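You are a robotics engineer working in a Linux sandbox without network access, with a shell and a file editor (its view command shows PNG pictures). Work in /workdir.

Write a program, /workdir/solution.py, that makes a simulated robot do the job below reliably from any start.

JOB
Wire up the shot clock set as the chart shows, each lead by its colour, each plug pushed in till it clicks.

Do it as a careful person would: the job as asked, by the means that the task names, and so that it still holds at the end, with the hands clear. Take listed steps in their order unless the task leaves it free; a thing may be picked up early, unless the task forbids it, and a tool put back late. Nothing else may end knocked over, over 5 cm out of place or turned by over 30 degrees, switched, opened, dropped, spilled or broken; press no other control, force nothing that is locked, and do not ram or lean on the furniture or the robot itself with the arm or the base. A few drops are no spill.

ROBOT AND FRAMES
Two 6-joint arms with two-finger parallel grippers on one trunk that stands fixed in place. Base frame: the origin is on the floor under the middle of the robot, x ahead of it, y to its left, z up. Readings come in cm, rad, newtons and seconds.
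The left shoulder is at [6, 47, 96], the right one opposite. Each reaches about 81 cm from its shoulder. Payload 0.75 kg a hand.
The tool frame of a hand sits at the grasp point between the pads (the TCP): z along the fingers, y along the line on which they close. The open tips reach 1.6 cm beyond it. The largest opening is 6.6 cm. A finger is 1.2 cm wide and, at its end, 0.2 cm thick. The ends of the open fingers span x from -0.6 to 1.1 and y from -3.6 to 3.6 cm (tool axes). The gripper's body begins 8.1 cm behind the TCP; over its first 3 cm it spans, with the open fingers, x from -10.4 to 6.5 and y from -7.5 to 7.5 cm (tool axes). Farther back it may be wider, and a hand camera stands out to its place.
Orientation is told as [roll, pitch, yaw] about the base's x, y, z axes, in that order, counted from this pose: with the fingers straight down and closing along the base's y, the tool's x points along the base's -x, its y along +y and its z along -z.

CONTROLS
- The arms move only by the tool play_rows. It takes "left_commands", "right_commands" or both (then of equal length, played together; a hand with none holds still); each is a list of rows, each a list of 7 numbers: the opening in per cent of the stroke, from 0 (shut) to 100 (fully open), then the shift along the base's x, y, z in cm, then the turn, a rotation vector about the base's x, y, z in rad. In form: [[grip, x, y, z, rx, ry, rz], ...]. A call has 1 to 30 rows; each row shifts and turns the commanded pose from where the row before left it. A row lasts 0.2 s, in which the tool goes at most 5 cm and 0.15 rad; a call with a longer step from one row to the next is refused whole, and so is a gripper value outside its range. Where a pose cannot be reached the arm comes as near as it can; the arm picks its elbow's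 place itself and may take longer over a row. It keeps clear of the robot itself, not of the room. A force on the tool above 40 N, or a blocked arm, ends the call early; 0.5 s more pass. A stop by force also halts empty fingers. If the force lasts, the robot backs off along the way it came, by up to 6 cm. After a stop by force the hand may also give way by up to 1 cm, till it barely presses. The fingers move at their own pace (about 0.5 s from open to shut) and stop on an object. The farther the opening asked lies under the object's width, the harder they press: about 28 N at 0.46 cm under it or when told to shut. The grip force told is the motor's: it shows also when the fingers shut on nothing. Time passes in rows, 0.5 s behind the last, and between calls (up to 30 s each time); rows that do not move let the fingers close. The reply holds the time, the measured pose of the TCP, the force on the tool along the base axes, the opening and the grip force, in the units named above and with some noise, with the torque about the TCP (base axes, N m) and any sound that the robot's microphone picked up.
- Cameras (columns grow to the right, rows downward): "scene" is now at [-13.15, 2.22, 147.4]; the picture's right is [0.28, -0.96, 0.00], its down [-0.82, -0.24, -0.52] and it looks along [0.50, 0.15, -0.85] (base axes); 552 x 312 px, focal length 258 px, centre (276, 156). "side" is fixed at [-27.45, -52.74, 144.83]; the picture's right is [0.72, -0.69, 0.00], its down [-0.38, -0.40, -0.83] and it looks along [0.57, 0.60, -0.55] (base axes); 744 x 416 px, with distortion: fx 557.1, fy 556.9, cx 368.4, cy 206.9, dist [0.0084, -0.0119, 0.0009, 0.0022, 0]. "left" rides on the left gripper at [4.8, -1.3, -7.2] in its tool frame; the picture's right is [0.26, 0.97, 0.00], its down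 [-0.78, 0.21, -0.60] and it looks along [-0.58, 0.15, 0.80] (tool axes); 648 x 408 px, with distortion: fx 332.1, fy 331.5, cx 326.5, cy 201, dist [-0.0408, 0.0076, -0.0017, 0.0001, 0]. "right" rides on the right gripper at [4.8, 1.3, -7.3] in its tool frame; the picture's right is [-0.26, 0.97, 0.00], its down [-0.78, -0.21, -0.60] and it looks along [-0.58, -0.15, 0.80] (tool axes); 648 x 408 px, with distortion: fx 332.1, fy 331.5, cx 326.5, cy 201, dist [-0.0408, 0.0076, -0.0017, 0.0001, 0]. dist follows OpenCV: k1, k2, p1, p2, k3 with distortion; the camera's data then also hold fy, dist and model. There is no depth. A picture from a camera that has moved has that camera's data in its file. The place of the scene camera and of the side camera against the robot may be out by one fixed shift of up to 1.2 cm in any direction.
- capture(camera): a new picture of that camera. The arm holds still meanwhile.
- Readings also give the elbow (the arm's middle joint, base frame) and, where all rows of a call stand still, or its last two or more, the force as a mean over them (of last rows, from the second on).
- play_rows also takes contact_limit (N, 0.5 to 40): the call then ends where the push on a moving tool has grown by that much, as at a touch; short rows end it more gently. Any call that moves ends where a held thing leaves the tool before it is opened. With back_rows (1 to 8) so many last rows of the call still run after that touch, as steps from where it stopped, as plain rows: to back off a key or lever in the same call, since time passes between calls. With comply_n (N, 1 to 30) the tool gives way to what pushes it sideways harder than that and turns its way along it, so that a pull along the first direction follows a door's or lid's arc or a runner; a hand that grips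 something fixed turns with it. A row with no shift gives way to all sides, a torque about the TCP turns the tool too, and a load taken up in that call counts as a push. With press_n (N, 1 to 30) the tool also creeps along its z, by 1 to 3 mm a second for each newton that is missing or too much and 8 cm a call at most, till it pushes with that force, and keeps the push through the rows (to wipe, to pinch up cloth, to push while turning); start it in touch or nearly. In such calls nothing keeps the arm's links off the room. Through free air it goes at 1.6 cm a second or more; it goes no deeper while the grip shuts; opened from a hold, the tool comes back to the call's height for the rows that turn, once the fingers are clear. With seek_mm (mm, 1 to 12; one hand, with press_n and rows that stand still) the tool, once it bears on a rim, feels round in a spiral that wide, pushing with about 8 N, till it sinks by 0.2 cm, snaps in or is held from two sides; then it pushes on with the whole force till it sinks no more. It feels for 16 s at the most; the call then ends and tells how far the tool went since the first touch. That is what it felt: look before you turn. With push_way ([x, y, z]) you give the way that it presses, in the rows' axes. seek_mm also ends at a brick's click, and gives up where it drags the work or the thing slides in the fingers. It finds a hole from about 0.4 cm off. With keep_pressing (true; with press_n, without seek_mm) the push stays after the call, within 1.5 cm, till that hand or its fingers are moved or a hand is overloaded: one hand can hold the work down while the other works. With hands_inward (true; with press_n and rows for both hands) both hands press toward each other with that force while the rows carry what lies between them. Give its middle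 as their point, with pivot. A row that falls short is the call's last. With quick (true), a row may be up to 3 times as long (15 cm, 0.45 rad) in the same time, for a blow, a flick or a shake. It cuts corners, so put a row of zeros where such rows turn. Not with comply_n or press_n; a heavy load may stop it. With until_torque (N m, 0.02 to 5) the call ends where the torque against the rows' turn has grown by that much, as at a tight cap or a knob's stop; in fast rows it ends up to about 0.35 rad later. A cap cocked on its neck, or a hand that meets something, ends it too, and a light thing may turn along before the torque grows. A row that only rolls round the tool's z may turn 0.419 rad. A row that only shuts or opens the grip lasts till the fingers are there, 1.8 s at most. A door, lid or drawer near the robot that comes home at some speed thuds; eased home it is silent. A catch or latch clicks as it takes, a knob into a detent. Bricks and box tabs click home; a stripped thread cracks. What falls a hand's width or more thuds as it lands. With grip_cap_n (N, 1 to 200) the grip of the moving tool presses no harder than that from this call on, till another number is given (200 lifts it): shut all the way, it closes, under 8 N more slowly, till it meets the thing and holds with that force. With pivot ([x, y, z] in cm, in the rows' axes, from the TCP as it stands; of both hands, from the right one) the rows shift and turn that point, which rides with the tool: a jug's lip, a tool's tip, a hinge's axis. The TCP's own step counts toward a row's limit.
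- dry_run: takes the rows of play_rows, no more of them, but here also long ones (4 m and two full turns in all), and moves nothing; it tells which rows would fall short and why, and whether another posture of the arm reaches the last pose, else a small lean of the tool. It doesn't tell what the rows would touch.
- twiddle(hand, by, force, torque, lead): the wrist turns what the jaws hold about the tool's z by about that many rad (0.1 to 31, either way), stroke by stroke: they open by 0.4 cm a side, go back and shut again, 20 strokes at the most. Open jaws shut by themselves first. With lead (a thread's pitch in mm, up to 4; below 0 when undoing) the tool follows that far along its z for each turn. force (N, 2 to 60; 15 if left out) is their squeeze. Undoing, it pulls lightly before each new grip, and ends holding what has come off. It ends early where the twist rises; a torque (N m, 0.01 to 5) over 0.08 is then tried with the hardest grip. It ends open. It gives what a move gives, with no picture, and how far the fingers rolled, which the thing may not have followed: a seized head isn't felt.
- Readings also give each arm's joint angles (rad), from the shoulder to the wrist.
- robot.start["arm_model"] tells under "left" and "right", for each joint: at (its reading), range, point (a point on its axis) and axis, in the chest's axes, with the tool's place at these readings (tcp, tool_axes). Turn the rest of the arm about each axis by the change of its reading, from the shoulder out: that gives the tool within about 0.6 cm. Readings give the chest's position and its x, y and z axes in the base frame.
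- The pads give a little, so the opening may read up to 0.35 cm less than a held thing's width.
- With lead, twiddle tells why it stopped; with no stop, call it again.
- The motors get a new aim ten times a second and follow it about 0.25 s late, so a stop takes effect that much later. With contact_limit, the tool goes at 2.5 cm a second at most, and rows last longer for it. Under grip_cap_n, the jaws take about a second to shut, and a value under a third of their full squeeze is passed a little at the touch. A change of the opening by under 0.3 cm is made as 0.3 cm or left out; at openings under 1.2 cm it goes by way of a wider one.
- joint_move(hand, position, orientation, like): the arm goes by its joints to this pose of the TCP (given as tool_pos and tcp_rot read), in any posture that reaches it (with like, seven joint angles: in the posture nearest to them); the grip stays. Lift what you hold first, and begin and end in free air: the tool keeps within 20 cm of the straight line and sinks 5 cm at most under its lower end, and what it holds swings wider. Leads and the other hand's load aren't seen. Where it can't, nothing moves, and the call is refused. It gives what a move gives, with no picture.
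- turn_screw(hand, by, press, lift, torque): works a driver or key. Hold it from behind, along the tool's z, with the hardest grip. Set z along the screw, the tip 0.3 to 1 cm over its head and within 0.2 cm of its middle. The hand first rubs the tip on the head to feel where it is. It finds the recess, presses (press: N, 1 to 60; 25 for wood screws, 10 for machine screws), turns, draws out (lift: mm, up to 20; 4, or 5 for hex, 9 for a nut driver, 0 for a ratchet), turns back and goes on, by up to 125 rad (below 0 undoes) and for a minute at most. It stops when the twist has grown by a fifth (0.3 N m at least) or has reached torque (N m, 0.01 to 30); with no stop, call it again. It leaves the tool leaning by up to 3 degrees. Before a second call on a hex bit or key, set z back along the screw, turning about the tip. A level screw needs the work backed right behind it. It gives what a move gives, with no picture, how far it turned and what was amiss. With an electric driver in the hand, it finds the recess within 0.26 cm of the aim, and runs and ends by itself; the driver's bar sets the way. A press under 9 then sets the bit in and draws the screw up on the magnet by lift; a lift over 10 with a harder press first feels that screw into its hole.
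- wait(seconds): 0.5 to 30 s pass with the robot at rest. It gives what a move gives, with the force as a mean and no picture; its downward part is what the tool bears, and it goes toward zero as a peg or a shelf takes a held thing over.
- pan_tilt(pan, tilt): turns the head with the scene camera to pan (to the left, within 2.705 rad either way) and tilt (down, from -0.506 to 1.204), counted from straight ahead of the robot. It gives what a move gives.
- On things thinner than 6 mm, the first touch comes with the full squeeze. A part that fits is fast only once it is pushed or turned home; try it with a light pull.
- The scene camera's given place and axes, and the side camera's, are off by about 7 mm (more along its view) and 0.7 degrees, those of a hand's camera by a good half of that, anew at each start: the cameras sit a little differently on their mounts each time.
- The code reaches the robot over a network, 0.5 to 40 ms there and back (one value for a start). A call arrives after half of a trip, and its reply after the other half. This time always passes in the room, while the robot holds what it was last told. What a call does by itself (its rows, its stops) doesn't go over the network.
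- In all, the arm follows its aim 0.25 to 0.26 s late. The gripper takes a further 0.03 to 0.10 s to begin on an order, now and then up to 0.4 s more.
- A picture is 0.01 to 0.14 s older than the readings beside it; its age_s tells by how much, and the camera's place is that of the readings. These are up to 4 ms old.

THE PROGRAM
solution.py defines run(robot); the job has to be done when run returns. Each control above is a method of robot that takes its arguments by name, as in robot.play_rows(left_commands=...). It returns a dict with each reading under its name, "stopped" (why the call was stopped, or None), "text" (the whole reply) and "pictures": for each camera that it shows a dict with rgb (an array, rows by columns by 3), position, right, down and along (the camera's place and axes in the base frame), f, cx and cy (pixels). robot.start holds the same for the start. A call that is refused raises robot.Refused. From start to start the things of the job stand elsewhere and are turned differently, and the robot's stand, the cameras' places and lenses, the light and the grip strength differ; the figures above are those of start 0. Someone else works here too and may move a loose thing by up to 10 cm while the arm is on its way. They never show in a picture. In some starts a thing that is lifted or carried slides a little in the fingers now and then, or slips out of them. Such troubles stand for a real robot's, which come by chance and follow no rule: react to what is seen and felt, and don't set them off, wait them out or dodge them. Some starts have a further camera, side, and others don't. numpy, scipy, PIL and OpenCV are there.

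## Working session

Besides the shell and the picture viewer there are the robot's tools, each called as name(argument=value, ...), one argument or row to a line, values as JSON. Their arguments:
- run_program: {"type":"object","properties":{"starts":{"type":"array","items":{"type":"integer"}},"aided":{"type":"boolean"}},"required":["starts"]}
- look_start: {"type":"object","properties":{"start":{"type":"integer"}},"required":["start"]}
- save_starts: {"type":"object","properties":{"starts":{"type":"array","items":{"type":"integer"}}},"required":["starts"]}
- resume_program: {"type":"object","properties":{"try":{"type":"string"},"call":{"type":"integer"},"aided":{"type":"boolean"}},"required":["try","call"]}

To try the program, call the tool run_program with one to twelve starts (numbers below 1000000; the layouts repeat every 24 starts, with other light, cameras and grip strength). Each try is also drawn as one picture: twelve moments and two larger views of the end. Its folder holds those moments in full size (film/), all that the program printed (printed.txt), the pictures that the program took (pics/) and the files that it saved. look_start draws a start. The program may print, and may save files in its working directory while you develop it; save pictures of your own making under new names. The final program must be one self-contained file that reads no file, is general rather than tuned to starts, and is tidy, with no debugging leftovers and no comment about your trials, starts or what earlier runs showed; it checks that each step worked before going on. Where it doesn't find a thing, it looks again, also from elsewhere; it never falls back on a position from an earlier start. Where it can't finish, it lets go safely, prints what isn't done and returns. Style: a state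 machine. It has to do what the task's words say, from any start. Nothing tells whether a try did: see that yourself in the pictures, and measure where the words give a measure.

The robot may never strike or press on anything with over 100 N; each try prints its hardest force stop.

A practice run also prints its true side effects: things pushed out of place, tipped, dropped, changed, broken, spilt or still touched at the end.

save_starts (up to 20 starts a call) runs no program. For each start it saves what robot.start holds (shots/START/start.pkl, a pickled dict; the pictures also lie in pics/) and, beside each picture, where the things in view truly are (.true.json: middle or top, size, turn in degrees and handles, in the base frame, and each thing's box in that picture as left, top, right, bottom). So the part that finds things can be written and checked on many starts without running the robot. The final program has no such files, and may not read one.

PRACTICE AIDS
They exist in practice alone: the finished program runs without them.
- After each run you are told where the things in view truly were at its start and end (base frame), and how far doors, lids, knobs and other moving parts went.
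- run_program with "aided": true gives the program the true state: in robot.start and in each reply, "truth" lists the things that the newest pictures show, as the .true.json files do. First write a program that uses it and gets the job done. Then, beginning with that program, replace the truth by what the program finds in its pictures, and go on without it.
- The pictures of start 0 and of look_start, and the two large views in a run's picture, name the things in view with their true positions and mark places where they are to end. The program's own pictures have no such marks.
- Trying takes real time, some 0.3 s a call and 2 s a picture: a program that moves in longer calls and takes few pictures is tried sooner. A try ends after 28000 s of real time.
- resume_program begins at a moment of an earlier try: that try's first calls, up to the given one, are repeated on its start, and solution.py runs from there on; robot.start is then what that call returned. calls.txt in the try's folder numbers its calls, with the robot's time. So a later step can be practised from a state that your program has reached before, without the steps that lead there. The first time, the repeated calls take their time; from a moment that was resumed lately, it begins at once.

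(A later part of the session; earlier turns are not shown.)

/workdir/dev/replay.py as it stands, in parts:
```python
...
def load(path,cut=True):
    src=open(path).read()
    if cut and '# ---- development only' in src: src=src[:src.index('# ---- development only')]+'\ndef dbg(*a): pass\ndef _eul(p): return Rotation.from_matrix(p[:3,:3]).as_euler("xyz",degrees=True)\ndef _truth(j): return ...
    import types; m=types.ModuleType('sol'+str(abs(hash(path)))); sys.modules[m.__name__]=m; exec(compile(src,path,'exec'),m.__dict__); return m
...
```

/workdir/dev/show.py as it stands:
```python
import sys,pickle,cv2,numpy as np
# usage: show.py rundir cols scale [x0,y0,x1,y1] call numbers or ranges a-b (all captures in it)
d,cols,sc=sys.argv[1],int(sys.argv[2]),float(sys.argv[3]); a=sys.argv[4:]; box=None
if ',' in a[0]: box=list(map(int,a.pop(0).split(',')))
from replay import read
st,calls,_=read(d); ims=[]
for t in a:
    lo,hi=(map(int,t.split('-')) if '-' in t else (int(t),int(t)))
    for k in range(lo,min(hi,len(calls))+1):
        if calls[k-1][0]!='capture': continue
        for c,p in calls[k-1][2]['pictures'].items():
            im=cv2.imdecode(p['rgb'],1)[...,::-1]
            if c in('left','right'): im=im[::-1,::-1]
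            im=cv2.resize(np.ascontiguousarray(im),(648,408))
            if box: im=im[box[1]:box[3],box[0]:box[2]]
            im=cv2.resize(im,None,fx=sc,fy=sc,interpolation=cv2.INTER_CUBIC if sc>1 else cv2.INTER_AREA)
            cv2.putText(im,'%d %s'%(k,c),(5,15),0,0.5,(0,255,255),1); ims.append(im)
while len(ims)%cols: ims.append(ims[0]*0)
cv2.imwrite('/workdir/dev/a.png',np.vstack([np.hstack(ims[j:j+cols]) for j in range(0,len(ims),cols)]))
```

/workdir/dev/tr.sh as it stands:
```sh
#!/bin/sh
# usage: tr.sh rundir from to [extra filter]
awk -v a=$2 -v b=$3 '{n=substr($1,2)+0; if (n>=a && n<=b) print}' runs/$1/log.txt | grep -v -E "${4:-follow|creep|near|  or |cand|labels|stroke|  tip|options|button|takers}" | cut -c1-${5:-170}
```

run_program(
  starts=[75,77,80,82,85,87,88,93],
  aided=true,
)

```text
start 75: the program ran to its end; ended at 1032 s after 573 calls; force stops 0; side effects: none; picture: runs/028_start75/film.png
truly, at the start (base frame, cm): blue lead middle [44.8, 30.7, 73.3]; blue plug middle [39.7, 46.8, 73.8], turned 13.0 degrees; blue plug middle [43.7, 47.7, 73.7], turned 2.0 degrees; red lead middle [34.4, 22.5, 73.4]; red plug middle [30.3, 38.8, 73.7], turned 21.0 degrees; red plug middle [34.2, 39.6, 73.7], turned 24.0 degrees; yellow lead middle [44.3, 20.1, 73.4]; yellow plug middle [41.1, 36.7, 73.7], turned 35.0 degrees; yellow plug middle [45.4, 37.1, 73.7], turned 6.0 degrees; white lead middle [38.3, -26.7, 74.3]; white plug middle [42.3, -11.9, 74.8], turned -2.0 degrees; hand switch middle [35.3, -11.7, 75.3], turned -92.0 degrees; game console middle [56.4, -0.1, 77.3], turned -88.0 degrees; shot clock set board middle [56.2, 6.4, 73.5], turned -88.0 degrees; shot clock middle [55.2, 23.4, 80.8], turned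 -88.0 degrees; hand switch board middle [38.4, -23.8, 73.5], turned -92.0 degrees
truly, at the end (base frame, cm): blue lead middle [44.8, 12.9, 78.2]; blue plug middle [51.1, 18.7, 77.7], turned 91.0 degrees; blue plug middle [52.5, -2.8, 77.6], turned -92.0 degrees; red lead middle [37.1, 28.4, 75.1]; red plug middle [50.7, 27.7, 77.6], turned 91.0 degrees; red plug middle [50.6, 39.0, 77.6], turned 93.0 degrees; yellow lead middle [44.5, -5.3, 75.2]; yellow plug middle [52.8, -23.8, 77.7], turned -88.0 degrees; yellow plug middle [52.7, 9.2, 77.6], turned 88.0 degrees; white lead middle [40.9, -21.3, 75.0]; white plug middle [52.3, -8.8, 77.6], turned -91.0 degrees; game horn middle [55.6, 39.3, 79.8], turned -87.0 degrees; hand switch board middle [38.4, -23.8, 73.5], turned -92.0 degrees; shot clock middle [55.9, 23.4, 80.8], turned -88.0 degrees; possession arrow middle [57.8, -23.6, 79.8], turned -88.0 degrees
carry, clock INPUT: the left arm fell short
grasp, clock INPUT: the plug is no longer where it was seen
grasp, clock INPUT: the plug is no longer where it was seen
grasp, clock INPUT: the plug is no longer where it was seen
grasp, clock INPUT: the plug is no longer where it was seen
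All plugs are home.

start 77: the program ran to its end; ended at 915 s after 515 calls; force stops 0; side effects: none; picture: runs/028_start77/film.png
truly, at the start (base frame, cm): blue lead middle [45.5, 25.8, 73.4]; blue plug middle [42.0, 42.3, 73.7], turned -174.0 degrees; blue plug middle [46.0, 42.9, 73.7], turned 179.0 degrees; red lead middle [32.2, 17.1, 73.4]; red plug middle [34.5, 33.6, 73.7], turned 1.0 degrees; red plug middle [38.5, 33.0, 73.7], turned 5.0 degrees; yellow lead middle [45.5, 15.7, 73.4]; yellow plug middle [45.0, 32.5, 73.7], turned 121.0 degrees; yellow plug middle [48.9, 32.3, 73.7], turned 174.0 degrees; white lead middle [40.5, -25.1, 74.3]; white plug middle [45.8, -10.8, 74.8], turned -7.0 degrees; hand switch middle [38.9, -9.9, 75.3], turned -97.0 degrees; game console middle [58.9, -6.9, 77.3], turned -89.0 degrees; hand switch board middle [40.8, -22.3, 73.5], turned -97.0 degrees; shot clock middle [58.3, 16.6, 80.8], turned -89.0 degrees; shot clock set board middle [58.8, -0.4, 73.5], turned -89.0 degrees
truly, at the end (base frame, cm): blue lead middle [43.1, -1.1, 77.2]; blue plug middle [54.5, 12.1, 77.6], turned 91.0 degrees; blue plug middle [54.9, -9.9, 77.7], turned -91.0 degrees; red lead middle [40.0, 23.0, 75.0]; red plug middle [54.3, 21.1, 77.6], turned 89.0 degrees; yellow lead middle [40.3, -14.5, 75.7]; yellow plug middle [54.9, -30.4, 77.6], turned -89.0 degrees; yellow plug middle [55.0, 2.1, 77.6], turned 91.0 degrees; white lead middle [40.7, -24.0, 75.0]; white plug middle [54.7, -15.9, 77.6], turned -90.0 degrees; game horn middle [59.0, 32.7, 79.8], turned -89.0 degrees; hand switch board middle [40.8, -22.3, 73.5], turned -97.0 degrees; possession arrow middle [59.9, -30.3, 79.8], turned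 -89.0 degrees
grasp, console SWITCH: the plug is no longer where it was seen
grasp, console SWITCH: the plug is no longer where it was seen
search, console ARROW: the right arm fell short
All plugs are home.

start 80: the program ran to its end; ended at 1103 s after 633 calls; force stops 0; side effects: none; picture: runs/028_start80/film.png
truly, at the start (base frame, cm): blue lead middle [29.4, 11.0, 73.4]; blue plug middle [24.8, 27.3, 73.7], turned 171.0 degrees; blue plug middle [28.8, 28.0, 73.7], turned 26.0 degrees; red lead middle [31.7, 20.3, 73.7]; red plug middle [32.7, 37.1, 73.7], turned -43.0 degrees; red plug middle [36.8, 36.6, 73.7], turned 5.0 degrees; yellow lead middle [40.8, 15.6, 73.4]; yellow plug middle [40.1, 32.3, 73.7], turned 46.0 degrees; yellow plug middle [44.1, 32.3, 73.7], turned 30.0 degrees; white lead middle [36.3, -23.4, 74.3]; white plug middle [38.6, -8.3, 74.8], turned 5.0 degrees; hand switch middle [31.6, -8.8, 75.3], turned -85.0 degrees; game console middle [53.4, -3.6, 77.3], turned -89.0 degrees; game horn middle [52.4, 35.8, 79.8], turned -89.0 degrees; shot clock set board middle [53.4, 2.9, 73.5], turned -89.0 degrees; shot clock middle [52.7, 19.8, 80.8], turned -89.0 degrees
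truly, at the end (base frame, cm): blue lead middle [37.0, 3.7, 74.9]; blue plug middle [49.4, -6.5, 77.6], turned -82.0 degrees; blue plug middle [48.8, 15.3, 77.6], turned -90.0 degrees; red lead middle [38.9, 19.9, 75.7]; red plug middle [48.8, 24.3, 77.6], turned 92.0 degrees; red plug middle [48.5, 35.7, 77.6], turned -89.0 degrees; yellow lead middle [38.8, -6.4, 75.2]; yellow plug middle [49.6, -27.2, 77.6], turned -89.0 degrees; yellow plug middle [49.4, 5.5, 77.6], turned -90.0 degrees; white lead middle [36.5, -22.2, 75.0]; white plug middle [49.4, -12.5, 77.6], turned -90.0 degrees; game horn middle [53.5, 35.8, 79.8], turned -89.0 degrees; possession arrow middle [54.6, -27.1, 79.8], turned -89.0 degrees; hand switch board middle [36.1, -20.5, 73.5], turned -85.0 degrees; shot clock middle [53.8, 19.9, 80.8], turned -89.0 degrees
grasp, console ARROW: the fingers closed on 0.0 cm, not on the plug
grasp, console ARROW: the fingers closed on 1.77 cm, not on the plug
grasp, console ARROW: the fingers closed on 1.62 cm, not on the plug
grasp, console ARROW: the fingers closed on 1.77 cm, not on the plug
dock, clock INPUT: the tip missed the hole
All plugs are home.

start 82: the program ran to its end; ended at 906 s after 505 calls; force stops 1, the hardest at 44 N; side effects: none; picture: runs/028_start82/film.png
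truly, at the start (base frame, cm): blue lead middle [26.6, 11.5, 72.6]; blue plug middle [29.5, 28.0, 73.7], turned -20.0 degrees; blue plug middle [33.5, 27.0, 73.7], turned -14.0 degrees; red lead middle [38.7, 14.8, 73.4]; red plug middle [37.9, 31.5, 73.7], turned 8.0 degrees; red plug middle [41.9, 31.6, 73.7], turned 12.0 degrees; yellow lead middle [45.2, 14.4, 73.5]; yellow plug middle [45.8, 31.1, 73.7], turned -5.0 degrees; yellow plug middle [49.8, 30.9, 73.7], turned 6.0 degrees; white lead middle [41.3, -27.3, 74.3]; white plug middle [45.9, -12.8, 74.8], turned -4.0 degrees; hand switch middle [38.9, -12.3, 75.3], turned -94.0 degrees; game console middle [60.0, -6.9, 77.3], turned -92.0 degrees; hand switch board middle [41.5, -24.5, 73.5], turned -94.0 degrees; game horn middle [61.1, 32.6, 79.8], turned -92.0 degrees; shot clock set board middle [60.3, -0.4, 73.5], turned -92.0 degrees
truly, at the end (base frame, cm): blue lead middle [40.2, 2.2, 74.8]; blue plug middle [56.4, 12.1, 77.6], turned -92.0 degrees; blue plug middle [55.9, -9.8, 77.6], turned -93.0 degrees; red lead middle [39.2, 24.7, 75.1]; red plug middle [50.5, 30.8, 76.9], turned 99.0 degrees; red plug middle [56.7, 21.1, 77.7], turned 90.0 degrees; yellow lead middle [42.6, -12.7, 75.6]; yellow plug middle [54.8, -30.2, 77.6], turned -92.0 degrees; yellow plug middle [56.6, 2.2, 77.6], turned 88.0 degrees; white lead middle [41.9, -25.1, 75.0]; white plug middle [55.6, -15.8, 77.6], turned -93.0 degrees; game horn middle [54.4, 33.6, 79.6], turned -56.0 degrees; hand switch board middle [41.5, -24.5, 73.5], turned -94.0 degrees; possession arrow middle [59.8, -30.4, 79.8], turned -92.0 degrees
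stage, clock HORN: the left arm did not finish its move: stopped in row 23 (left hand): the held thing left the tool; the commanded pose is now the measured one
All plugs are home.

start 85: the program ran to its end; ended at 874 s after 490 calls; force stops 0; side effects: none; picture: runs/028_start85/film.png
truly, at the start (base frame, cm): blue lead middle [28.0, 17.9, 73.3]; blue plug middle [24.4, 34.3, 73.7], turned 163.0 degrees; blue plug middle [28.4, 35.0, 73.7], turned 151.0 degrees; red lead middle [32.9, 14.9, 73.5]; red plug middle [32.9, 31.7, 73.7], turned -4.0 degrees; red plug middle [36.9, 31.5, 73.7], turned -4.0 degrees; yellow lead middle [39.1, 16.9, 73.4]; yellow plug middle [40.9, 33.7, 73.7], turned 169.0 degrees; yellow plug middle [44.8, 32.9, 73.7], turned 166.0 degrees; white lead middle [38.9, -22.5, 74.3]; white plug middle [40.7, -7.3, 74.8], turned 7.0 degrees; hand switch middle [33.7, -8.1, 75.3], turned -83.0 degrees; game horn middle [55.5, 34.7, 79.8], turned -89.0 degrees; hand switch board middle [38.6, -19.6, 73.5], turned -83.0 degrees; game console middle [56.7, -4.8, 77.3], turned -89.0 degrees; shot clock middle [55.9, 18.7, 80.8], turned -89.0 degrees
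truly, at the end (base frame, cm): blue lead middle [36.3, 3.9, 75.2]; blue plug middle [52.1, 14.1, 77.6], turned 88.0 degrees; blue plug middle [52.5, -7.9, 77.6], turned -60.0 degrees; red lead middle [43.8, 18.5, 76.1]; red plug middle [51.4, 34.6, 77.6], turned -88.0 degrees; red plug middle [51.9, 23.1, 77.6], turned -88.0 degrees; yellow lead middle [39.9, -8.4, 76.1]; yellow plug middle [52.9, -28.3, 77.6], turned -89.0 degrees; yellow plug middle [52.2, 4.1, 77.6], turned -90.0 degrees; white lead middle [39.4, -22.4, 75.0]; white plug middle [52.6, -13.9, 77.6], turned -88.0 degrees; game horn middle [56.5, 34.7, 79.8], turned -89.0 degrees; possession arrow middle [57.9, -28.2, 79.8], turned -89.0 degrees; hand switch board middle [39.3, -19.5, 73.5], turned -86.0 degrees
All plugs are home.

start 87: the program ran to its end; ended at 932 s after 524 calls; force stops 0; side effects: none; picture: runs/028_start87/film.png
truly, at the start (base frame, cm): blue lead middle [27.3, 15.4, 73.4]; blue plug middle [24.8, 32.0, 73.7], turned 17.0 degrees; blue plug middle [28.8, 32.5, 73.7], turned 24.0 degrees; red lead middle [33.3, 16.5, 73.5]; red plug middle [32.8, 33.2, 73.7], turned -66.0 degrees; red plug middle [36.8, 33.2, 73.7], turned 14.0 degrees; yellow lead middle [43.6, 18.1, 73.4]; yellow plug middle [43.3, 34.8, 73.7], turned 10.0 degrees; yellow plug middle [47.3, 34.8, 73.7], turned 8.0 degrees; white lead middle [38.0, -32.9, 74.3]; white plug middle [41.3, -18.0, 74.8], turned 1.0 degrees; hand switch middle [34.3, -18.1, 75.3], turned -89.0 degrees; game console middle [57.3, -7.4, 77.3], turned -91.0 degrees; game horn middle [58.0, 32.1, 79.8], turned -91.0 degrees; shot clock set board middle [57.5, -0.9, 73.5], turned -91.0 degrees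; shot clock middle [57.6, 16.1, 80.8], turned -91.0 degrees
truly, at the end (base frame, cm): blue lead middle [37.1, 1.5, 74.9]; blue plug middle [53.4, 11.9, 77.6], turned 79.0 degrees; blue plug middle [52.8, -10.2, 77.6], turned -91.0 degrees; red lead middle [37.2, 27.9, 75.4]; red plug middle [53.8, 32.3, 77.6], turned 88.0 degrees; red plug middle [53.8, 20.8, 77.6], turned 86.0 degrees; yellow lead middle [46.2, -18.5, 75.5]; yellow plug middle [52.3, -30.7, 77.6], turned -92.0 degrees; yellow plug middle [53.1, 1.8, 77.6], turned -90.0 degrees; white lead middle [42.1, -28.2, 75.2]; white plug middle [52.7, -16.2, 77.6], turned -91.0 degrees; hand switch board middle [38.0, -30.0, 73.5], turned -89.0 degrees; possession arrow middle [57.3, -30.8, 79.8], turned -91.0 degrees; game horn middle [58.8, 32.1, 79.8], turned -91.0 degrees; hand switch middle [34.3, -18.0, 75.3], turned -90.0 degrees
grasp, clock INPUT: something is in the way of the fingers
dock, clock INPUT: the tip missed the hole
All plugs are home.

start 88: the program ran to its end; ended at 3013 s after 1654 calls; force stops 1, the hardest at 43 N; side effects: none; picture: runs/028_start88/film.png
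truly, at the start (base frame, cm): blue lead middle [25.2, 19.4, 73.4]; blue plug middle [24.5, 36.1, 73.7], turned 11.0 degrees; blue plug middle [28.5, 36.2, 73.7], turned 15.0 degrees; red lead middle [33.8, 15.8, 73.4]; red plug middle [33.0, 32.5, 73.7], turned 11.0 degrees; red plug middle [37.1, 32.6, 73.7], turned 15.0 degrees; yellow lead middle [45.6, 16.8, 73.4]; yellow plug middle [42.6, 33.3, 73.7], turned 19.0 degrees; yellow plug middle [46.5, 33.9, 73.7], turned 18.0 degrees; white lead middle [36.1, -26.3, 74.3]; white plug middle [42.8, -12.7, 74.8], turned -13.0 degrees; hand switch middle [36.0, -11.1, 75.3], turned -103.0 degrees; game console middle [56.7, -7.2, 77.3], turned -92.0 degrees; shot clock middle [57.1, 16.3, 80.8], turned -92.0 degrees; shot clock set board middle [57.0, -0.7, 73.5], turned -92.0 degrees; hand switch board middle [36.7, -23.6, 73.5], turned -103.0 degrees
truly, at the end (base frame, cm): blue lead middle [31.7, 1.8, 3.0]; blue plug middle [17.5, -3.4, 5.5], turned 37.0 degrees; blue plug middle [16.9, 4.6, 5.3], turned 55.0 degrees; red lead middle [37.7, 26.4, 75.6]; red plug middle [52.7, 30.1, 77.6], turned 102.0 degrees; red plug middle [53.1, 21.2, 77.6], turned 86.0 degrees; yellow lead middle [46.7, -17.9, 77.2]; yellow plug middle [51.5, -30.6, 77.6], turned -91.0 degrees; yellow plug middle [52.7, 1.9, 77.6], turned -92.0 degrees; white lead middle [37.1, -24.2, 75.0]; white plug middle [51.9, -16.1, 77.6], turned -92.0 degrees; hand switch board middle [36.7, -23.5, 73.5], turned -103.0 degrees; possession arrow middle [56.5, -30.7, 79.8], turned -92.0 degrees; game horn middle [57.6, 31.3, 79.8], turned -77.0 degrees
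dock, console SWITCH: the tip missed the hole
dock, console SWITCH: the tip missed the hole
search, console CLOCK: no blue plug is found that can be gripped
search, console CLOCK: no blue plug is found that can be gripped
search, console CLOCK: no blue plug is found that can be gripped
search, clock INPUT: no blue plug is found that can be gripped
search, clock INPUT: no blue plug is found that can be gripped
search, clock INPUT: no blue plug is found that can be gripped
search, clock INPUT: no blue plug is found that can be gripped
grasp, clock HORN: the left arm did not finish its move: stopped in row 3 (left hand): the force on the tool passed its limit at 43 N (the readings are from after the stop); the commanded pose is now the measured one
grasp, clock HORN: the fingers closed on 1.83 cm, not on the plug
stage, clock HORN: the left arm fell short
recover, clock HORN: the left arm fell short
grasp, clock HORN: the plug is no longer where it was seen
search, console CLOCK: no blue plug is found that can be gripped
search, console CLOCK: no blue plug is found that can be gripped
search, console CLOCK: no blue plug is found that can be gripped
search, console CLOCK: no blue plug is found that can be gripped
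search, clock INPUT: no blue plug is found that can be gripped
search, clock INPUT: no blue plug is found that can be gripped
search, clock INPUT: no blue plug is found that can be gripped
search, clock INPUT: no blue plug is found that can be gripped
search, console CLOCK: no blue plug is found that can be gripped
search, clock INPUT: no blue plug is found that can be gripped
Not done: console CLOCK (blue), clock INPUT (blue)

start 93: the program ran to its end; ended at 1856 s after 1051 calls; force stops 0; side effects: none; picture: runs/028_start93/film.png
truly, at the start (base frame, cm): blue lead middle [23.7, 16.0, 73.4]; blue plug middle [25.1, 32.6, 73.7], turned -2.0 degrees; blue plug middle [29.1, 32.2, 73.7], turned 6.0 degrees; red lead middle [33.8, 10.6, 73.4]; red plug middle [33.3, 27.3, 73.7], turned 10.0 degrees; red plug middle [37.3, 27.3, 73.7], turned 16.0 degrees; yellow lead middle [40.8, 12.4, 73.5]; yellow plug middle [40.8, 29.2, 73.7], turned 23.0 degrees; yellow plug middle [44.8, 29.1, 73.7], turned 11.0 degrees; white lead middle [33.7, -34.1, 74.3]; white plug middle [36.3, -19.1, 74.8], turned 3.0 degrees; hand switch middle [29.4, -19.5, 75.3], turned -87.0 degrees; game console middle [53.5, -10.7, 77.3], turned -90.0 degrees; game horn middle [53.3, 28.8, 79.8], turned -90.0 degrees; shot clock set board middle [53.5, -4.2, 73.5], turned -90.0 degrees; shot clock middle [53.3, 12.8, 80.8], turned -90.0 degrees
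truly, at the end (base frame, cm): blue lead middle [26.2, -13.5, 66.6]; blue plug middle [20.6, -13.3, 40.8], turned -74.0 degrees; blue plug middle [49.1, -13.6, 77.6], turned -91.0 degrees; red lead middle [35.0, 19.3, 75.0]; red plug middle [49.0, 17.3, 77.6], turned 89.0 degrees; red plug middle [49.1, 28.8, 77.6], turned 89.0 degrees; yellow lead middle [35.9, -14.7, 75.4]; yellow plug middle [48.9, -34.2, 77.6], turned -90.0 degrees; yellow plug middle [49.3, -1.6, 77.6], turned -92.0 degrees; white lead middle [35.8, -30.8, 75.0]; white plug middle [49.0, -19.6, 77.6], turned -91.0 degrees; hand switch board middle [33.6, -31.3, 73.5], turned -87.0 degrees; possession arrow middle [53.9, -34.2, 79.8], turned -90.0 degrees; game horn middle [54.1, 28.8, 79.8], turned -90.0 degrees; hand switch middle [29.3, -19.5, 75.3], turned -88.0 degrees
search, clock INPUT: no blue plug is found that can be gripped
search, clock INPUT: no blue plug is found that can be gripped
search, clock INPUT: no blue plug is found that can be gripped
search, clock INPUT: no blue plug is found that can be gripped
search, clock INPUT: no blue plug is found that can be gripped
search, clock INPUT: no blue plug is found that can be gripped
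search, clock INPUT: no blue plug is found that can be gripped
search, clock INPUT: no blue plug is found that can be gripped
search, clock INPUT: no blue plug is found that can be gripped
Not done: clock INPUT (blue)
```

```bash
cd /workdir; grep -h END runs/028*/log.txt; sh dev/tr.sh 028_start88 150 300 "follow|creep|near|  or |labels|stroke|  tip|button|takers|cand|hold" 150 | head -50
```

```text
#573 END real 2209 cpu 195 MEM 238
#515 END real 1950 cpu 157 MEM 236
#633 END real 2365 cpu 197 MEM 247
#505 END real 1943 cpu 148 MEM 223
#490 END real 1965 cpu 141 MEM 223
#524 END real 1968 cpu 149 MEM 245
#1654 END real 6836 cpu 307 MEM 248
#1051 END real 2463 cpu 215 MEM 221
#152     closed 1.35
#154 CARRY arrow INPUT right
#154     twist 0.65 -21.0
#159 DOCK arrow INPUT right
#172 SEAT arrow INPUT right
#185 HEARD snap
#186 RELEASE arrow INPUT right
#191     depth seen [3.01 0.   0.12]
#192 CHOOSE arrow INPUT right
#192 SEARCH console CLOCK right
#195     options ('left', 5.58, [30.0, 12.0, 0.0, -1.9, 3.0], False)
#195     options ('left', 4.9, [30.0, 0.0, 0.0, -1.9, 3.0], False)
#195 SCOUT console CLOCK left
#195       spot [40.63  3.35 73.7 ] 20 2.13 0.01
#197 GRASP console CLOCK left
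#199     replan 4.92 [30.0, 0.0, 0.0, -1.9, 3.0] False
#200 MEM 212 real 660 cpu 59 sim 341.9
#202     plug [28.8  36.66 73.75] [-6.22  0.73 90.26]
#207     closed 1.33
#209 STAGE console CLOCK left
#209       spot [36.13 -1.15 73.7 ] 0 1.76 0.0
#210 HEARD thud
#216 HEARD thud, thud
#217 HEARD thud
#217 CHOOSE console CLOCK left
#217 SEARCH console CLOCK left
#285 SETBACK no blue plug is found that can be gripped
#285 RECOVER console CLOCK left
#286 CHOOSE console CLOCK left
#286 SEARCH console CLOCK left
#300 MEM 212 real 1050 cpu 72 sim 521.1
```

```bash
cd /workdir && sh dev/tr.sh 028_start93 150 340 "follow|creep|near|  or |labels|stroke|  tip|button|takers|cand|hold" 150 | head -50
```

```text
#154 HEARD snap
#155 RELEASE arrow INPUT right
#160     depth seen [3.04 0.05 0.1 ]
#161 CHOOSE arrow INPUT right
#161 SEARCH console CLOCK right
#164     options ('left', 4.7, [15.0, 0.0, 0.0, -1.9, 3.0], False)
#164     options ('left', 5.22, [15.0, 12.0, 0.0, -1.9, 3.0], False)
#164 SCOUT console CLOCK left
#164       spot [36.86 -9.18 73.7 ] -20 2.44 0.0
#166 GRASP console CLOCK left
#168     replan 4.7 [15.0, 0.0, 0.0, -1.9, 3.0] False
#171     plug [28.83 32.68 73.75] [ 2.89  1.23 83.07]
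#176     closed 1.34
#178 STAGE console CLOCK left
#178       spot [41.36 -4.68 73.7 ] 0 1.94 0.0
#186 CHOOSE console CLOCK left
#186 SEARCH console CLOCK left
#188     options ('left', 5.08, [30.0, 0.0, 0.0, -1.9, 3.0], False) ('right', 0.72, [30.0, 0.0, 0.0, -1.9, 3.0], True)
#188 SCOUT console CLOCK left
#191 GRASP console CLOCK right
#193     replan 0.71 [30.0, 0.0, 0.0, -1.9, 3.0] True
#196     plug [41.26 -4.74 73.75] [ 11.97   2.3  -17.  ]
#200 MEM 215 real 692 cpu 64 sim 355.8
#201     closed 1.37
#203 CARRY console CLOCK right
#203     twist 0.33 -9.0
#208 DOCK console CLOCK right
#224 SEAT console CLOCK right
#234 HEARD snap
#235 RELEASE console CLOCK right
#240     depth seen [ 3.03 -0.01  0.09]
#241 CHOOSE console CLOCK right
#241 SEARCH console ARROW right
#252     options ('left', 3.12, [40.0, 0.0, -12.0, -1.9, 3.0], True)
#252 SCOUT console ARROW left
#254 GRASP console ARROW left
#256     replan 3.51 [40.0, 0.0, -12.0, -1.9, 3.0] True
#259     plug [44.58 17.93 73.65] [ 2.51 -0.27 64.44]
#264     closed 1.36
#266 CARRY console ARROW left
#266     twist 1.68 -15.0
#271 DOCK console ARROW left
#284 SEAT console ARROW left
#295 HEARD snap
#296 RELEASE console ARROW left
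#300 MEM 221 real 1100 cpu 86 sim 513.1
#301     depth seen [2.99 0.11 0.04]
#302 CHOOSE console ARROW left
#302 SEARCH clock INPUT left
```

```bash
cd /workdir && python3 dev/show.py runs/028_start88 3 0.7 100-112 195-221; cp dev/a.png dev/b.png; python3 dev/show.py runs/028_start93 4 0.55 164-252
```

```text
(no output)
```

View /workdir/dev/b.png

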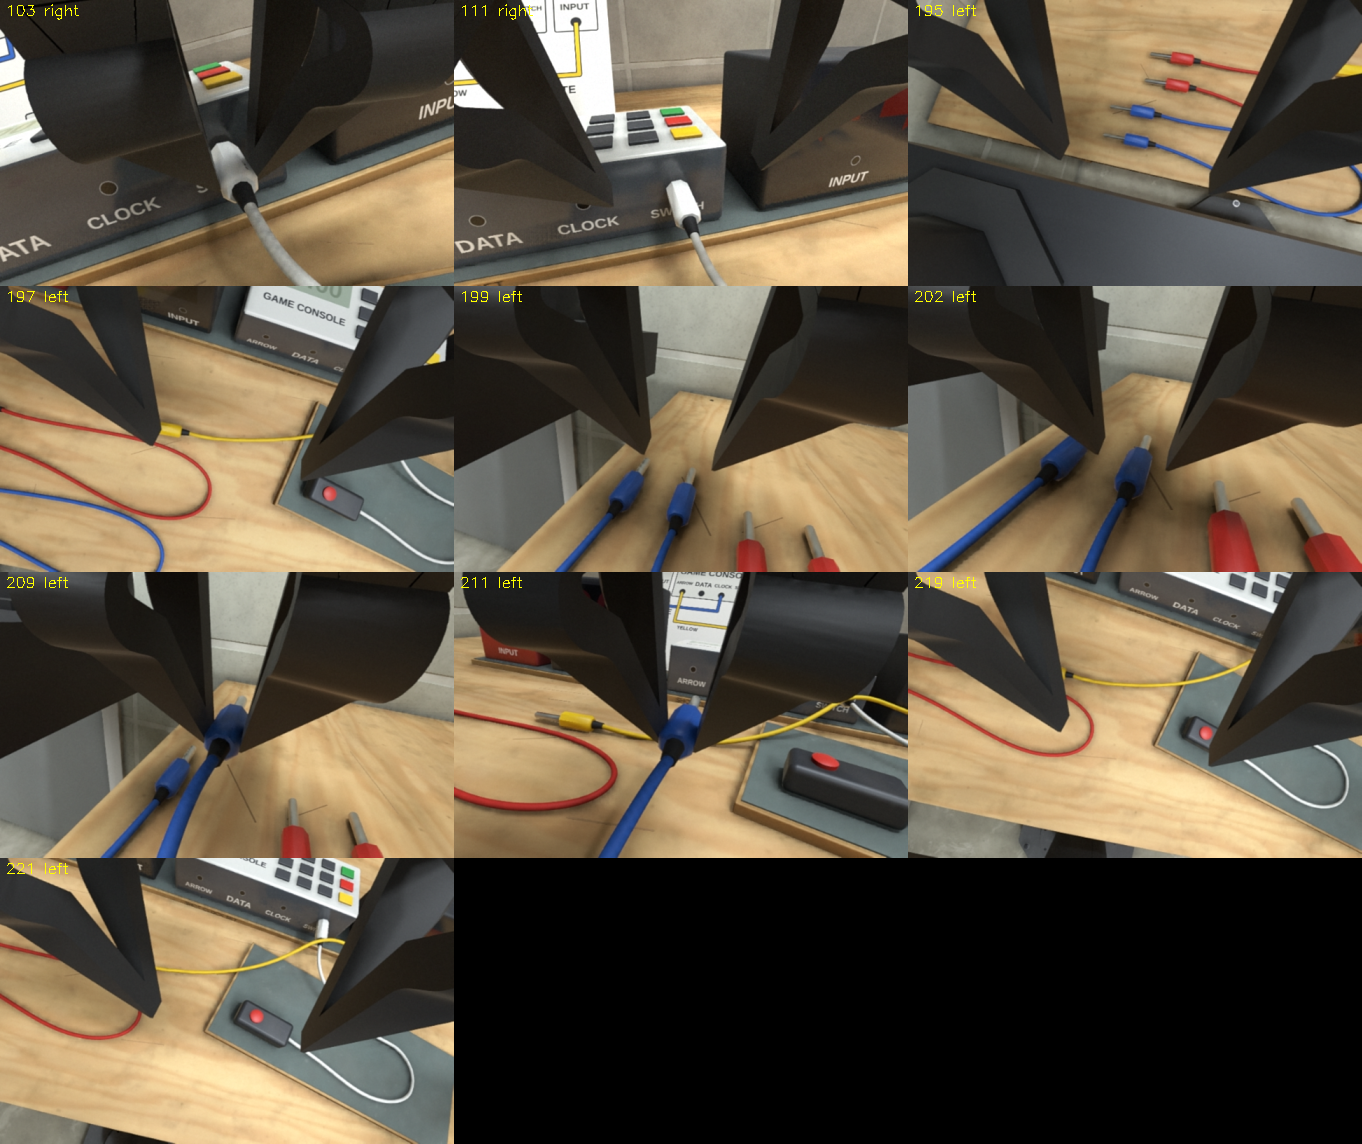

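View /workdir/dev/a.png

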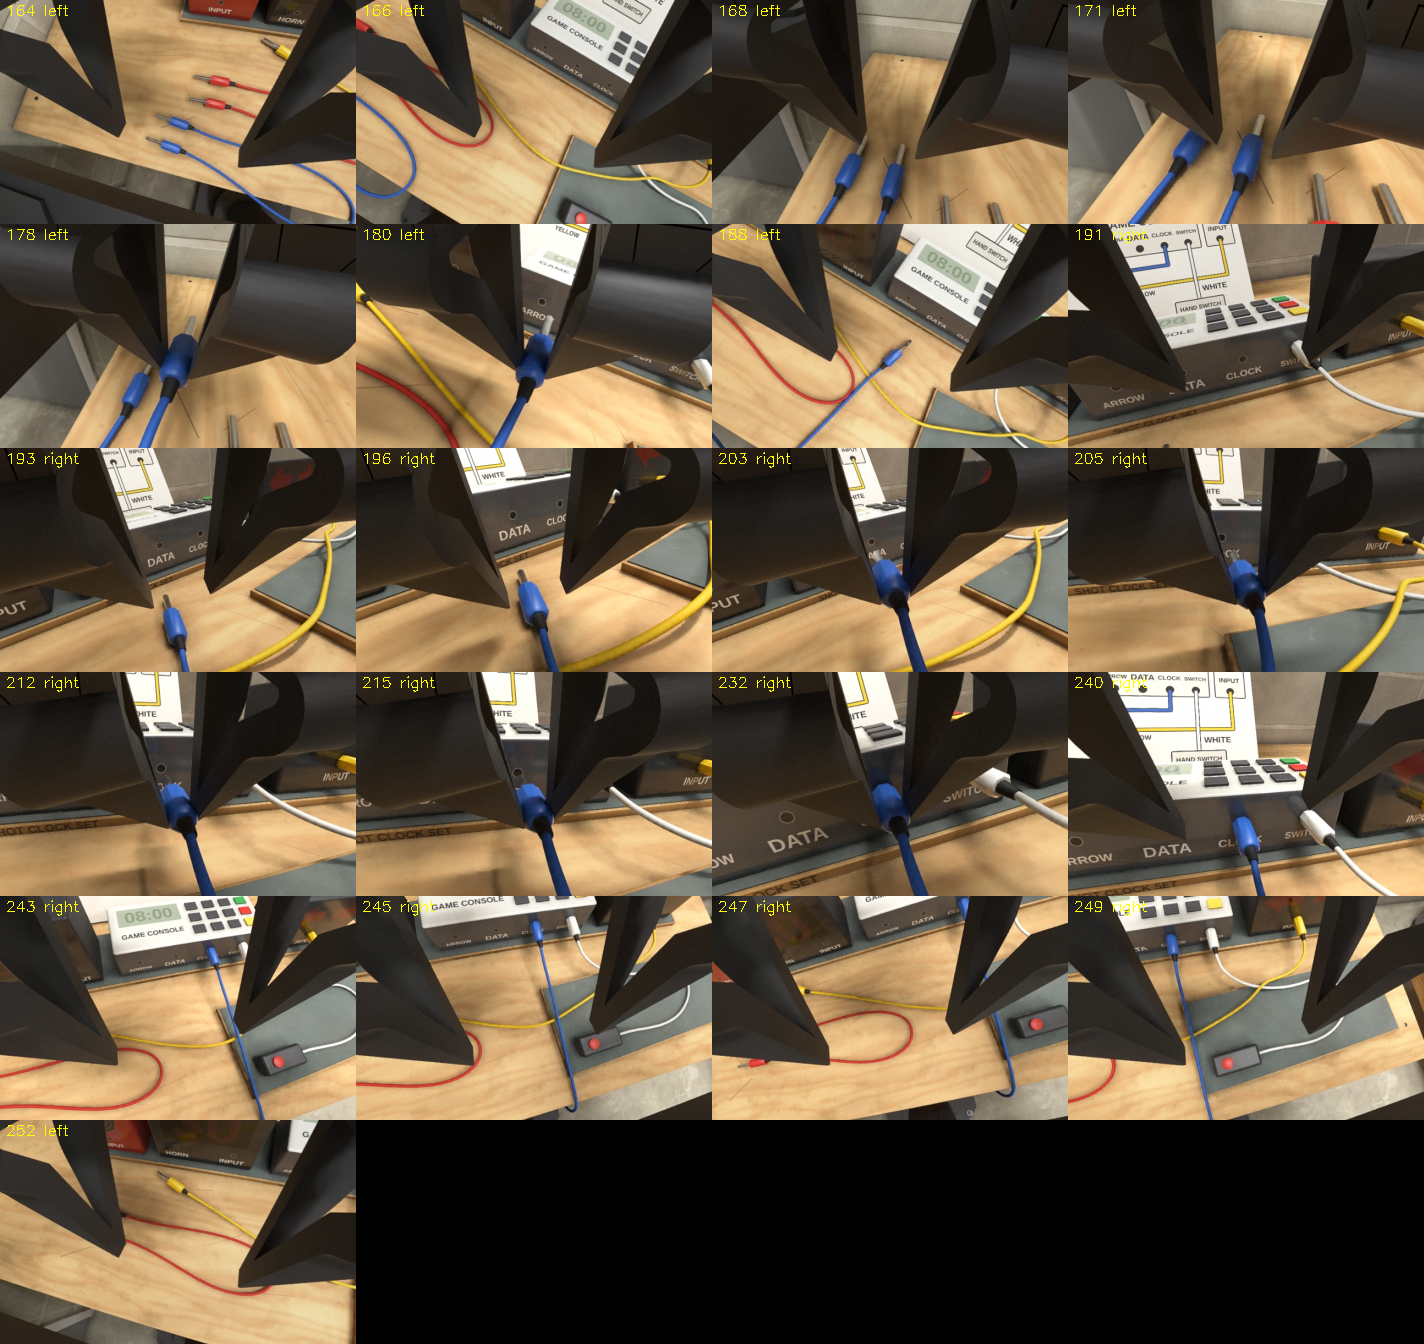

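```bash
cd /workdir && cat > dev/lay.py <<'EOF'
import json,glob,numpy as np
for k in range(24):
    T={}
    for kk in (k,k+24):
        for f in glob.glob('shots/%d/pics/*.true.json'%kk):
            for t in json.load(open(f))['things']: T[(t['name'],round(t['centre'][0]/2),round(t['centre'][1]/2))]=t
    s=''
    for c in ('yellow','red','blue'):
        P=sorted({(round(t['centre'][0]),round(t['centre'][1])) for t in T.values() if t['name']==c+' plug'}); L=[t for t in T.values() if t['name']==c+' lead']
        s+=' | %s %s mid %s'%(c[0],' '.join('%d,%d'%p for p in P[:2]),'%d,%.1f'%(round(L[0]['centre'][0]),L[0]['centre'][2]) if L else '?')
    b=[t for t in T.values() if t['name']=='shot clock set board']
    print(k,'front %.0f'%(b[0]['centre'][0]-4.8) if b else '?',s)
EOF
python3 dev/lay.py; sh dev/tr.sh 028_start82 385 505 "creep|near|  or |stroke|  tip|button|takers|cand|labels" 150 | tail -52
```

```text
0 front 45  | y 38,38 40,34 mid 34,73.6 | r 24,38 28,38 mid 24,73.4 | b 30,47 34,47 mid 31,73.5
1 ?  | y 40,33 44,33 mid 41,73.5 | r 31,33 35,34 mid 37,73.5 | b 39,44 43,42 mid 35,73.4
2 front 53  | y 43,36 46,38 mid 54,73.3 | r 33,34 37,34 mid 34,73.4 | b 25,34 29,34 mid 25,73.4
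3 front 51  | y 41,37 45,37 mid 44,73.4 | r 30,39 34,40 mid 34,73.4 | b 40,47 44,48 mid 45,73.3
4 front 52  | y 43,39 47,38 mid 39,73.4 | r 32,40 36,40 mid 30,73.4 | b 24,33 28,31 mid 19,69.5
5 ?  | y 45,32 49,32 mid 46,73.4 | r 34,34 38,33 mid 32,73.4 | b 42,42 46,43 mid 46,73.4
6 front 47  | y 36,40 40,39 mid 35,73.4 | r 28,37 32,37 mid 29,73.6 | b 24,35 mid 25,73.3
7 ?  | y 40,38 44,38 mid 41,73.5 | r 33,32 37,32 mid 33,73.4 | b 24,37 28,37 mid 25,73.4
8 front 49  | y 40,32 44,32 mid 41,73.4 | r 33,37 37,37 mid 32,73.7 | b 25,27 29,28 mid 29,73.4
9 front 51  | y 41,35 45,36 mid 43,73.4 | r 33,32 37,32 mid 34,73.5 | b 26,36 29,36 mid 29,73.3
10 front 56  | y 46,31 50,31 mid 45,73.5 | r 38,32 42,32 mid 39,73.4 | b 30,28 34,27 mid 27,72.6
11 front 49  | y 40,34 44,34 mid 41,73.5 | r 33,31 37,31 mid 33,73.5 | b 25,30 29,30 mid 28,73.4
12 front 44  | y 35,37 39,37 mid 36,73.5 | r 28,37 32,37 mid 30,73.4 | b 25,36 mid 25,73.4
13 ?  | y 41,34 45,33 mid 39,73.4 | r 33,32 37,32 mid 33,73.5 | b 24,34 28,35 mid 28,73.3
14 ?  | y 41,36 45,36 mid 42,73.5 | r 33,34 37,34 mid 34,73.5 | b 25,28 29,28 mid 28,73.4
15 front 53  | y 43,35 47,35 mid 44,73.4 | r 33,33 37,33 mid 33,73.5 | b 25,32 29,32 mid 27,73.4
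16 front 52  | y 43,33 47,34 mid 46,73.4 | r 33,32 37,33 mid 34,73.4 | b 24,36 28,36 mid 25,73.4
17 front 50  | y 41,32 45,31 mid 41,73.5 | r 33,32 37,32 mid 34,73.4 | b 25,33 29,33 mid 24,73.3
18 front 49  | y 41,32 45,32 mid 40,73.5 | r 33,32 37,32 mid 34,73.4 | b 26,31 30,31 mid 25,73.4
19 front 52  | y 43,33 47,34 mid 44,73.4 | r 33,32 37,32 mid 34,73.4 | b 24,31 28,30 mid 20,68.4
20 front 52  | y 41,33 45,34 mid 45,73.5 | r 33,32 37,32 mid 34,73.4 | b 37,42 40,42 mid 41,73.4
21 front 49  | y 41,29 45,29 mid 41,73.5 | r 33,27 37,27 mid 34,73.4 | b 25,33 29,32 mid 24,73.4
22 front 52  | y 42,42 46,41 mid 36,73.4 | r 32,39 36,39 mid 34,73.7 | b 25,35 29,35 mid 26,73.4
23 front 52  | y 43,34 47,34 mid 44,73.4 | r 33,32 37,32 mid 34,73.4 | b 26,26 30,28 mid 31,73.4
#435 SETBACK the left arm did not finish its move: stopped in row 23 (left hand): the held thing left the tool; the commanded pose is now the measured
#435 RECOVER clock HORN left
#437 CHOOSE clock HORN left
#437 SEARCH clock HORN left
#438     follow left 15 [ 36.  41.  53.  18. 108.  38.] miss [-0.58  0.28 -0.2 ] [ 0.3  -0.2   1.05 -0.3   0.72 -0.72]
#439     options ('left', 1.56, [30.0, 0.0, -12.0, -1.5, 3.0], True)
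#439     options ('left', 8.97, [30.0, 0.0, -24.0, -1.1, 3.0], True)
#439 SCOUT clock HORN left
#440     follow left 13 [ 37.  29.  96. -23.  39.  53.] miss [0.11 0.07 0.1 ] [ 0.08  0.12 -0.4  -0.6   0.68  0.24]
#441 GRASP clock HORN left
#442     follow left 4 [ 41.  32.  99. -29.  28.  50.] miss [-0.1   0.08 -0.26] [ 0.15  0.25  0.13 -0.81  0.1   1.27]
#443     replan 1.66 [30.0, 0.0, -12.0, -1.5, 3.0] True
#444     follow left 4 [ 41.  38.  97. -43.  24.  65.] miss [-0.09  0.01 -0.08] [ 0.29  0.16 -0.15 -0.56  0.73  0.69]
#446     plug [52.72 14.79 73.85] [ 3.53  0.24 -0.71]
#451     closed 1.33
#452     follow left 4 [ 41.  32. 100. -34.  27.  56.] miss [ 0.19 -0.02  0.46] [-0.1  -0.4  -0.32  0.5   0.43 -0.62]
#453     hold [ 2.59 -0.14  0.02] [ 0.84 -0.25 -1.73] 1.33
#453 CARRY clock HORN left
#453     twist 0.52 12.0
#454     follow left 5 [ 42.  35. 101. -49.  41.  76.] miss [-0.19 -0.03 -0.31] [ 0.14  0.36 -0.06  0.37  0.08 -0.05]
#455     hold [ 2.6  -0.12  0.03] [ 1.33 -0.41 -1.58] 1.33
#456     follow left 4 [ 45.  40.  93. -50.  54.  72.] miss [ 0.04 -0.01 -0.14] [-0.02  0.38 -0.47  0.3   0.34 -0.16]
#457     follow left 5 [ 38.  32. 106. -46.  27.  76.] miss [-0.    0.04  0.1 ] [-0.15 -0.25  0.27  0.05 -0.39 -0.51]
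#458     follow left 3 [ 42.  35. 100. -47.  40.  73.] miss [-0.04  0.19 -0.27] [-0.01  0.37  0.   -0.33  0.29  0.87]
#458 DOCK clock HORN left
#459     follow left 2 [ 41.  37.  97. -46.  41.  71.] miss [ 0.   -0.05  0.01] [ 0.02  0.02 -0.1   0.18  0.03 -0.15]
#462     hold [ 2.6  -0.08  0.  ] [ 0.9  -0.17 -1.15] 1.33
#465     hold [ 2.61 -0.07  0.  ] [ 3.96 -0.19 -1.12] 1.33
#472 SEAT clock HORN left
#480     hold [ 2.57 -0.02  0.11] [ 2.85 -1.22 -0.4 ] 1.33
#486 HEARD snap
#487 RELEASE clock HORN left
#490     follow left 4 [ 38.  38.  84. -36.  48.  55.] miss [ 0.   -0.09  0.54] [ 0.13 -0.71  0.35 -0.4  -0.15  0.69]
#492     depth seen [3.12 0.01 0.03]
#493     follow left 3 [ 40.  34.  86. -35.  51.  54.] miss [0.09 0.05 0.27] [-0.11 -0.34  0.09 -0.04 -0.12 -0.11]
#493 CHOOSE clock HORN left
#493 INSPECT clock HORN left
#494     follow left 7 [24. 24. 97. -5. 46. 25.] miss [ 1.08  4.14 -1.81] [-4.6   1.92  0.46 -1.43 -0.31 -0.9 ]
#495 STOPPED stopped in row 3 (left hand): the force on the tool passed its limit at 44 N (the readings are from after the stop); the commanded pose i
#496     follow left 8 [ 41.  43.  64. -12.  63.  45.] miss [-0.34 -0.86 -0.85] [ 0.5   1.55 -1.42  1.26  0.28 -0.45]
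#497     depth seen [3.12 0.04 0.09]
#498     follow left 5 [43. 49. 54. -0. 57. 45.] miss [-0.31 -0.49 -0.77] [ 0.29  1.06 -0.59  0.86 -0.15 -0.58]
#499     depth seen [3.01 0.07 0.01]
#500 MEM 223 real 1932 cpu 145 sim 892.9
#500     follow left 22 [ -2. -22. 113.   1.  88.  -1.] miss [-0.62 -0.37 -1.53] [ 1.52 -0.09  2.96 -0.83 -1.4   1.45]
#501     follow right 19 [ 40.  38.  76. -11.  55.  47.] miss [-0.09 -0.3  -0.11] [ 0.01 -0.    0.19 -0.6   0.5   0.77]
#502     depth seen [ 3.05 -0.03  0.  ]
#503     follow right 7 [ 25.  23. 100.  -8.  43.  32.] miss [-0.21 -0.05 -0.12] [ 0.39 -0.34  0.99 -1.34 -0.91  1.8 ]
#504     depth seen [3.09 0.08 0.06]
#504 FINISH arrow INPUT right
#505     follow right 15 [ -1. -22. 114.   1.  88.  -1.] miss [-0.3   0.13 -1.09] [ 0.73 -0.44  2.44 -0.51 -1.94  0.63]
#505 END real 1943 cpu 148 MEM 223
```

```bash
cd /workdir && python3 dev/show.py runs/028_start82 3 0.7 430-443 492-499; sh dev/tr.sh 028_start82 405 436 "creep|near|  or |stroke|  tip|button|takers|cand|labels" 150
```

```text
#407 HEARD snap
#408 RELEASE horn INPUT left
#411     follow left 4 [ 29.  30. 101. -46.  41.  55.] miss [0.21 0.03 0.35] [-0.18 -0.31 -0.19  0.1  -0.06 -0.05]
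#413     depth seen [ 3.01 -0.06  0.02]
#414     follow left 3 [ 30.  26. 102. -43.  44.  53.] miss [ 0.02 -0.03  0.17] [ 0.12 -0.14 -0.05 -0.28  0.23  0.52]
#414 CHOOSE horn INPUT left
#414 SEARCH clock HORN left
#415     follow left 11 [23. 19. 90. 12. 97. 20.] miss [-0.34  0.12 -0.21] [ 0.15 -0.28  0.93 -0.19 -0.32 -0.02]
#416     options ('left', 0.82, [30.0, 0.0, 0.0, -1.9, 3.0], True)
#416 SCOUT clock HORN left
#417     follow left 12 [ 37.  29.  96. -24.  40.  53.] miss [0.18 0.04 0.03] [-0.13  0.11 -0.21 -0.15 -0.05 -0.  ]
#418 GRASP clock HORN left
#419     follow left 18 [ 33.  43.  78. -16.  85. 146.] miss [-0.06 -0.05 -0.15] [-0.11 -0.77  1.36  0.37 -1.87  0.09]
#420     replan 2.36 [30.0, 0.0, 0.0, -2.3, 2.3] True
#421     follow left 3 [ 32.  44.  81. -16.  81. 147.] miss [ 0.06 -0.07 -0.15] [-0.13 -0.24  0.5   0.28 -1.1   0.01]
#423     plug [43.09 33.06 73.79] [  2.68   0.45 108.68]
#429     nudged 2.15 0.5336779768054214
#431     nudged 1.7 0.22394112365410024
#432     closed 1.41
#433     follow left 4 [ 33.  45.  74. -17.  88. 147.] miss [0.12 0.15 0.32] [-0.34 -1.15  1.11  0.19 -1.23 -0.31]
#434     hold [ 3.99  0.09 -0.7 ] [3.78 2.02 0.73] 1.37
#434 CARRY clock HORN left
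#434     twist 0.49 15.0
#434 STAGE clock HORN left
#434       spot [48.68 16.36 73.7 ] 0 0.54 0.01
#435 STOPPED stopped in row 23 (left hand): the held thing left the tool; the commanded pose is now the measured one
#435 SETBACK the left arm did not finish its move: stopped in row 23 (left hand): the held thing left the tool; the commanded pose is now the measured
#435 RECOVER clock HORN left
```

View /workdir/dev/a.png

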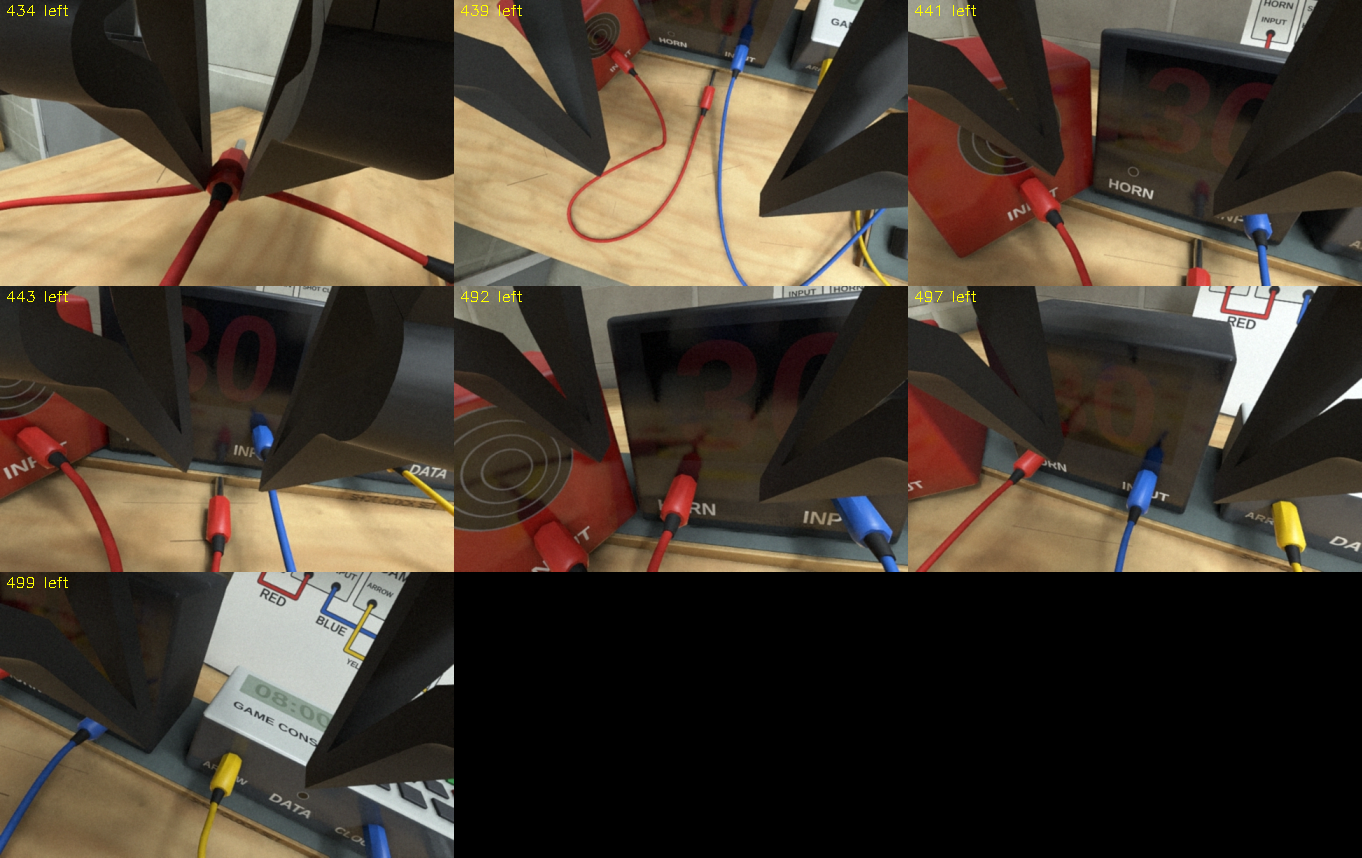

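```bash
cd /workdir && python3 dev/show.py runs/028_start82 2 1.0 416 420-434; grep -E "^#(42[4-9]|43[0-3]) " runs/028_start82/log.txt | cut -c1-140
```

```text
#424     creep left [-0.01 -0.01 -0.04] [ 0.03  0.22 -0.26 -0.03  0.3  -0.13]
#425     creep left [-0.17  0.16 -0.29] [-0.12  0.44 -0.02  0.14  0.2  -0.08]
#426     creep left [-0.28  0.27 -0.48] [-0.27  0.42  0.41  0.3  -0.28  0.03]
#427     creep left [-0.34  0.46 -0.72] [-0.39  0.87  0.27  0.21 -0.05 -0.03]
#429     nudged 2.15 0.5336779768054214
#431     nudged 1.7 0.22394112365410024
#432     closed 1.41
#433     follow left 4 [ 33.  45.  74. -17.  88. 147.] miss [0.12 0.15 0.32] [-0.34 -1.15  1.11  0.19 -1.23 -0.31]
```

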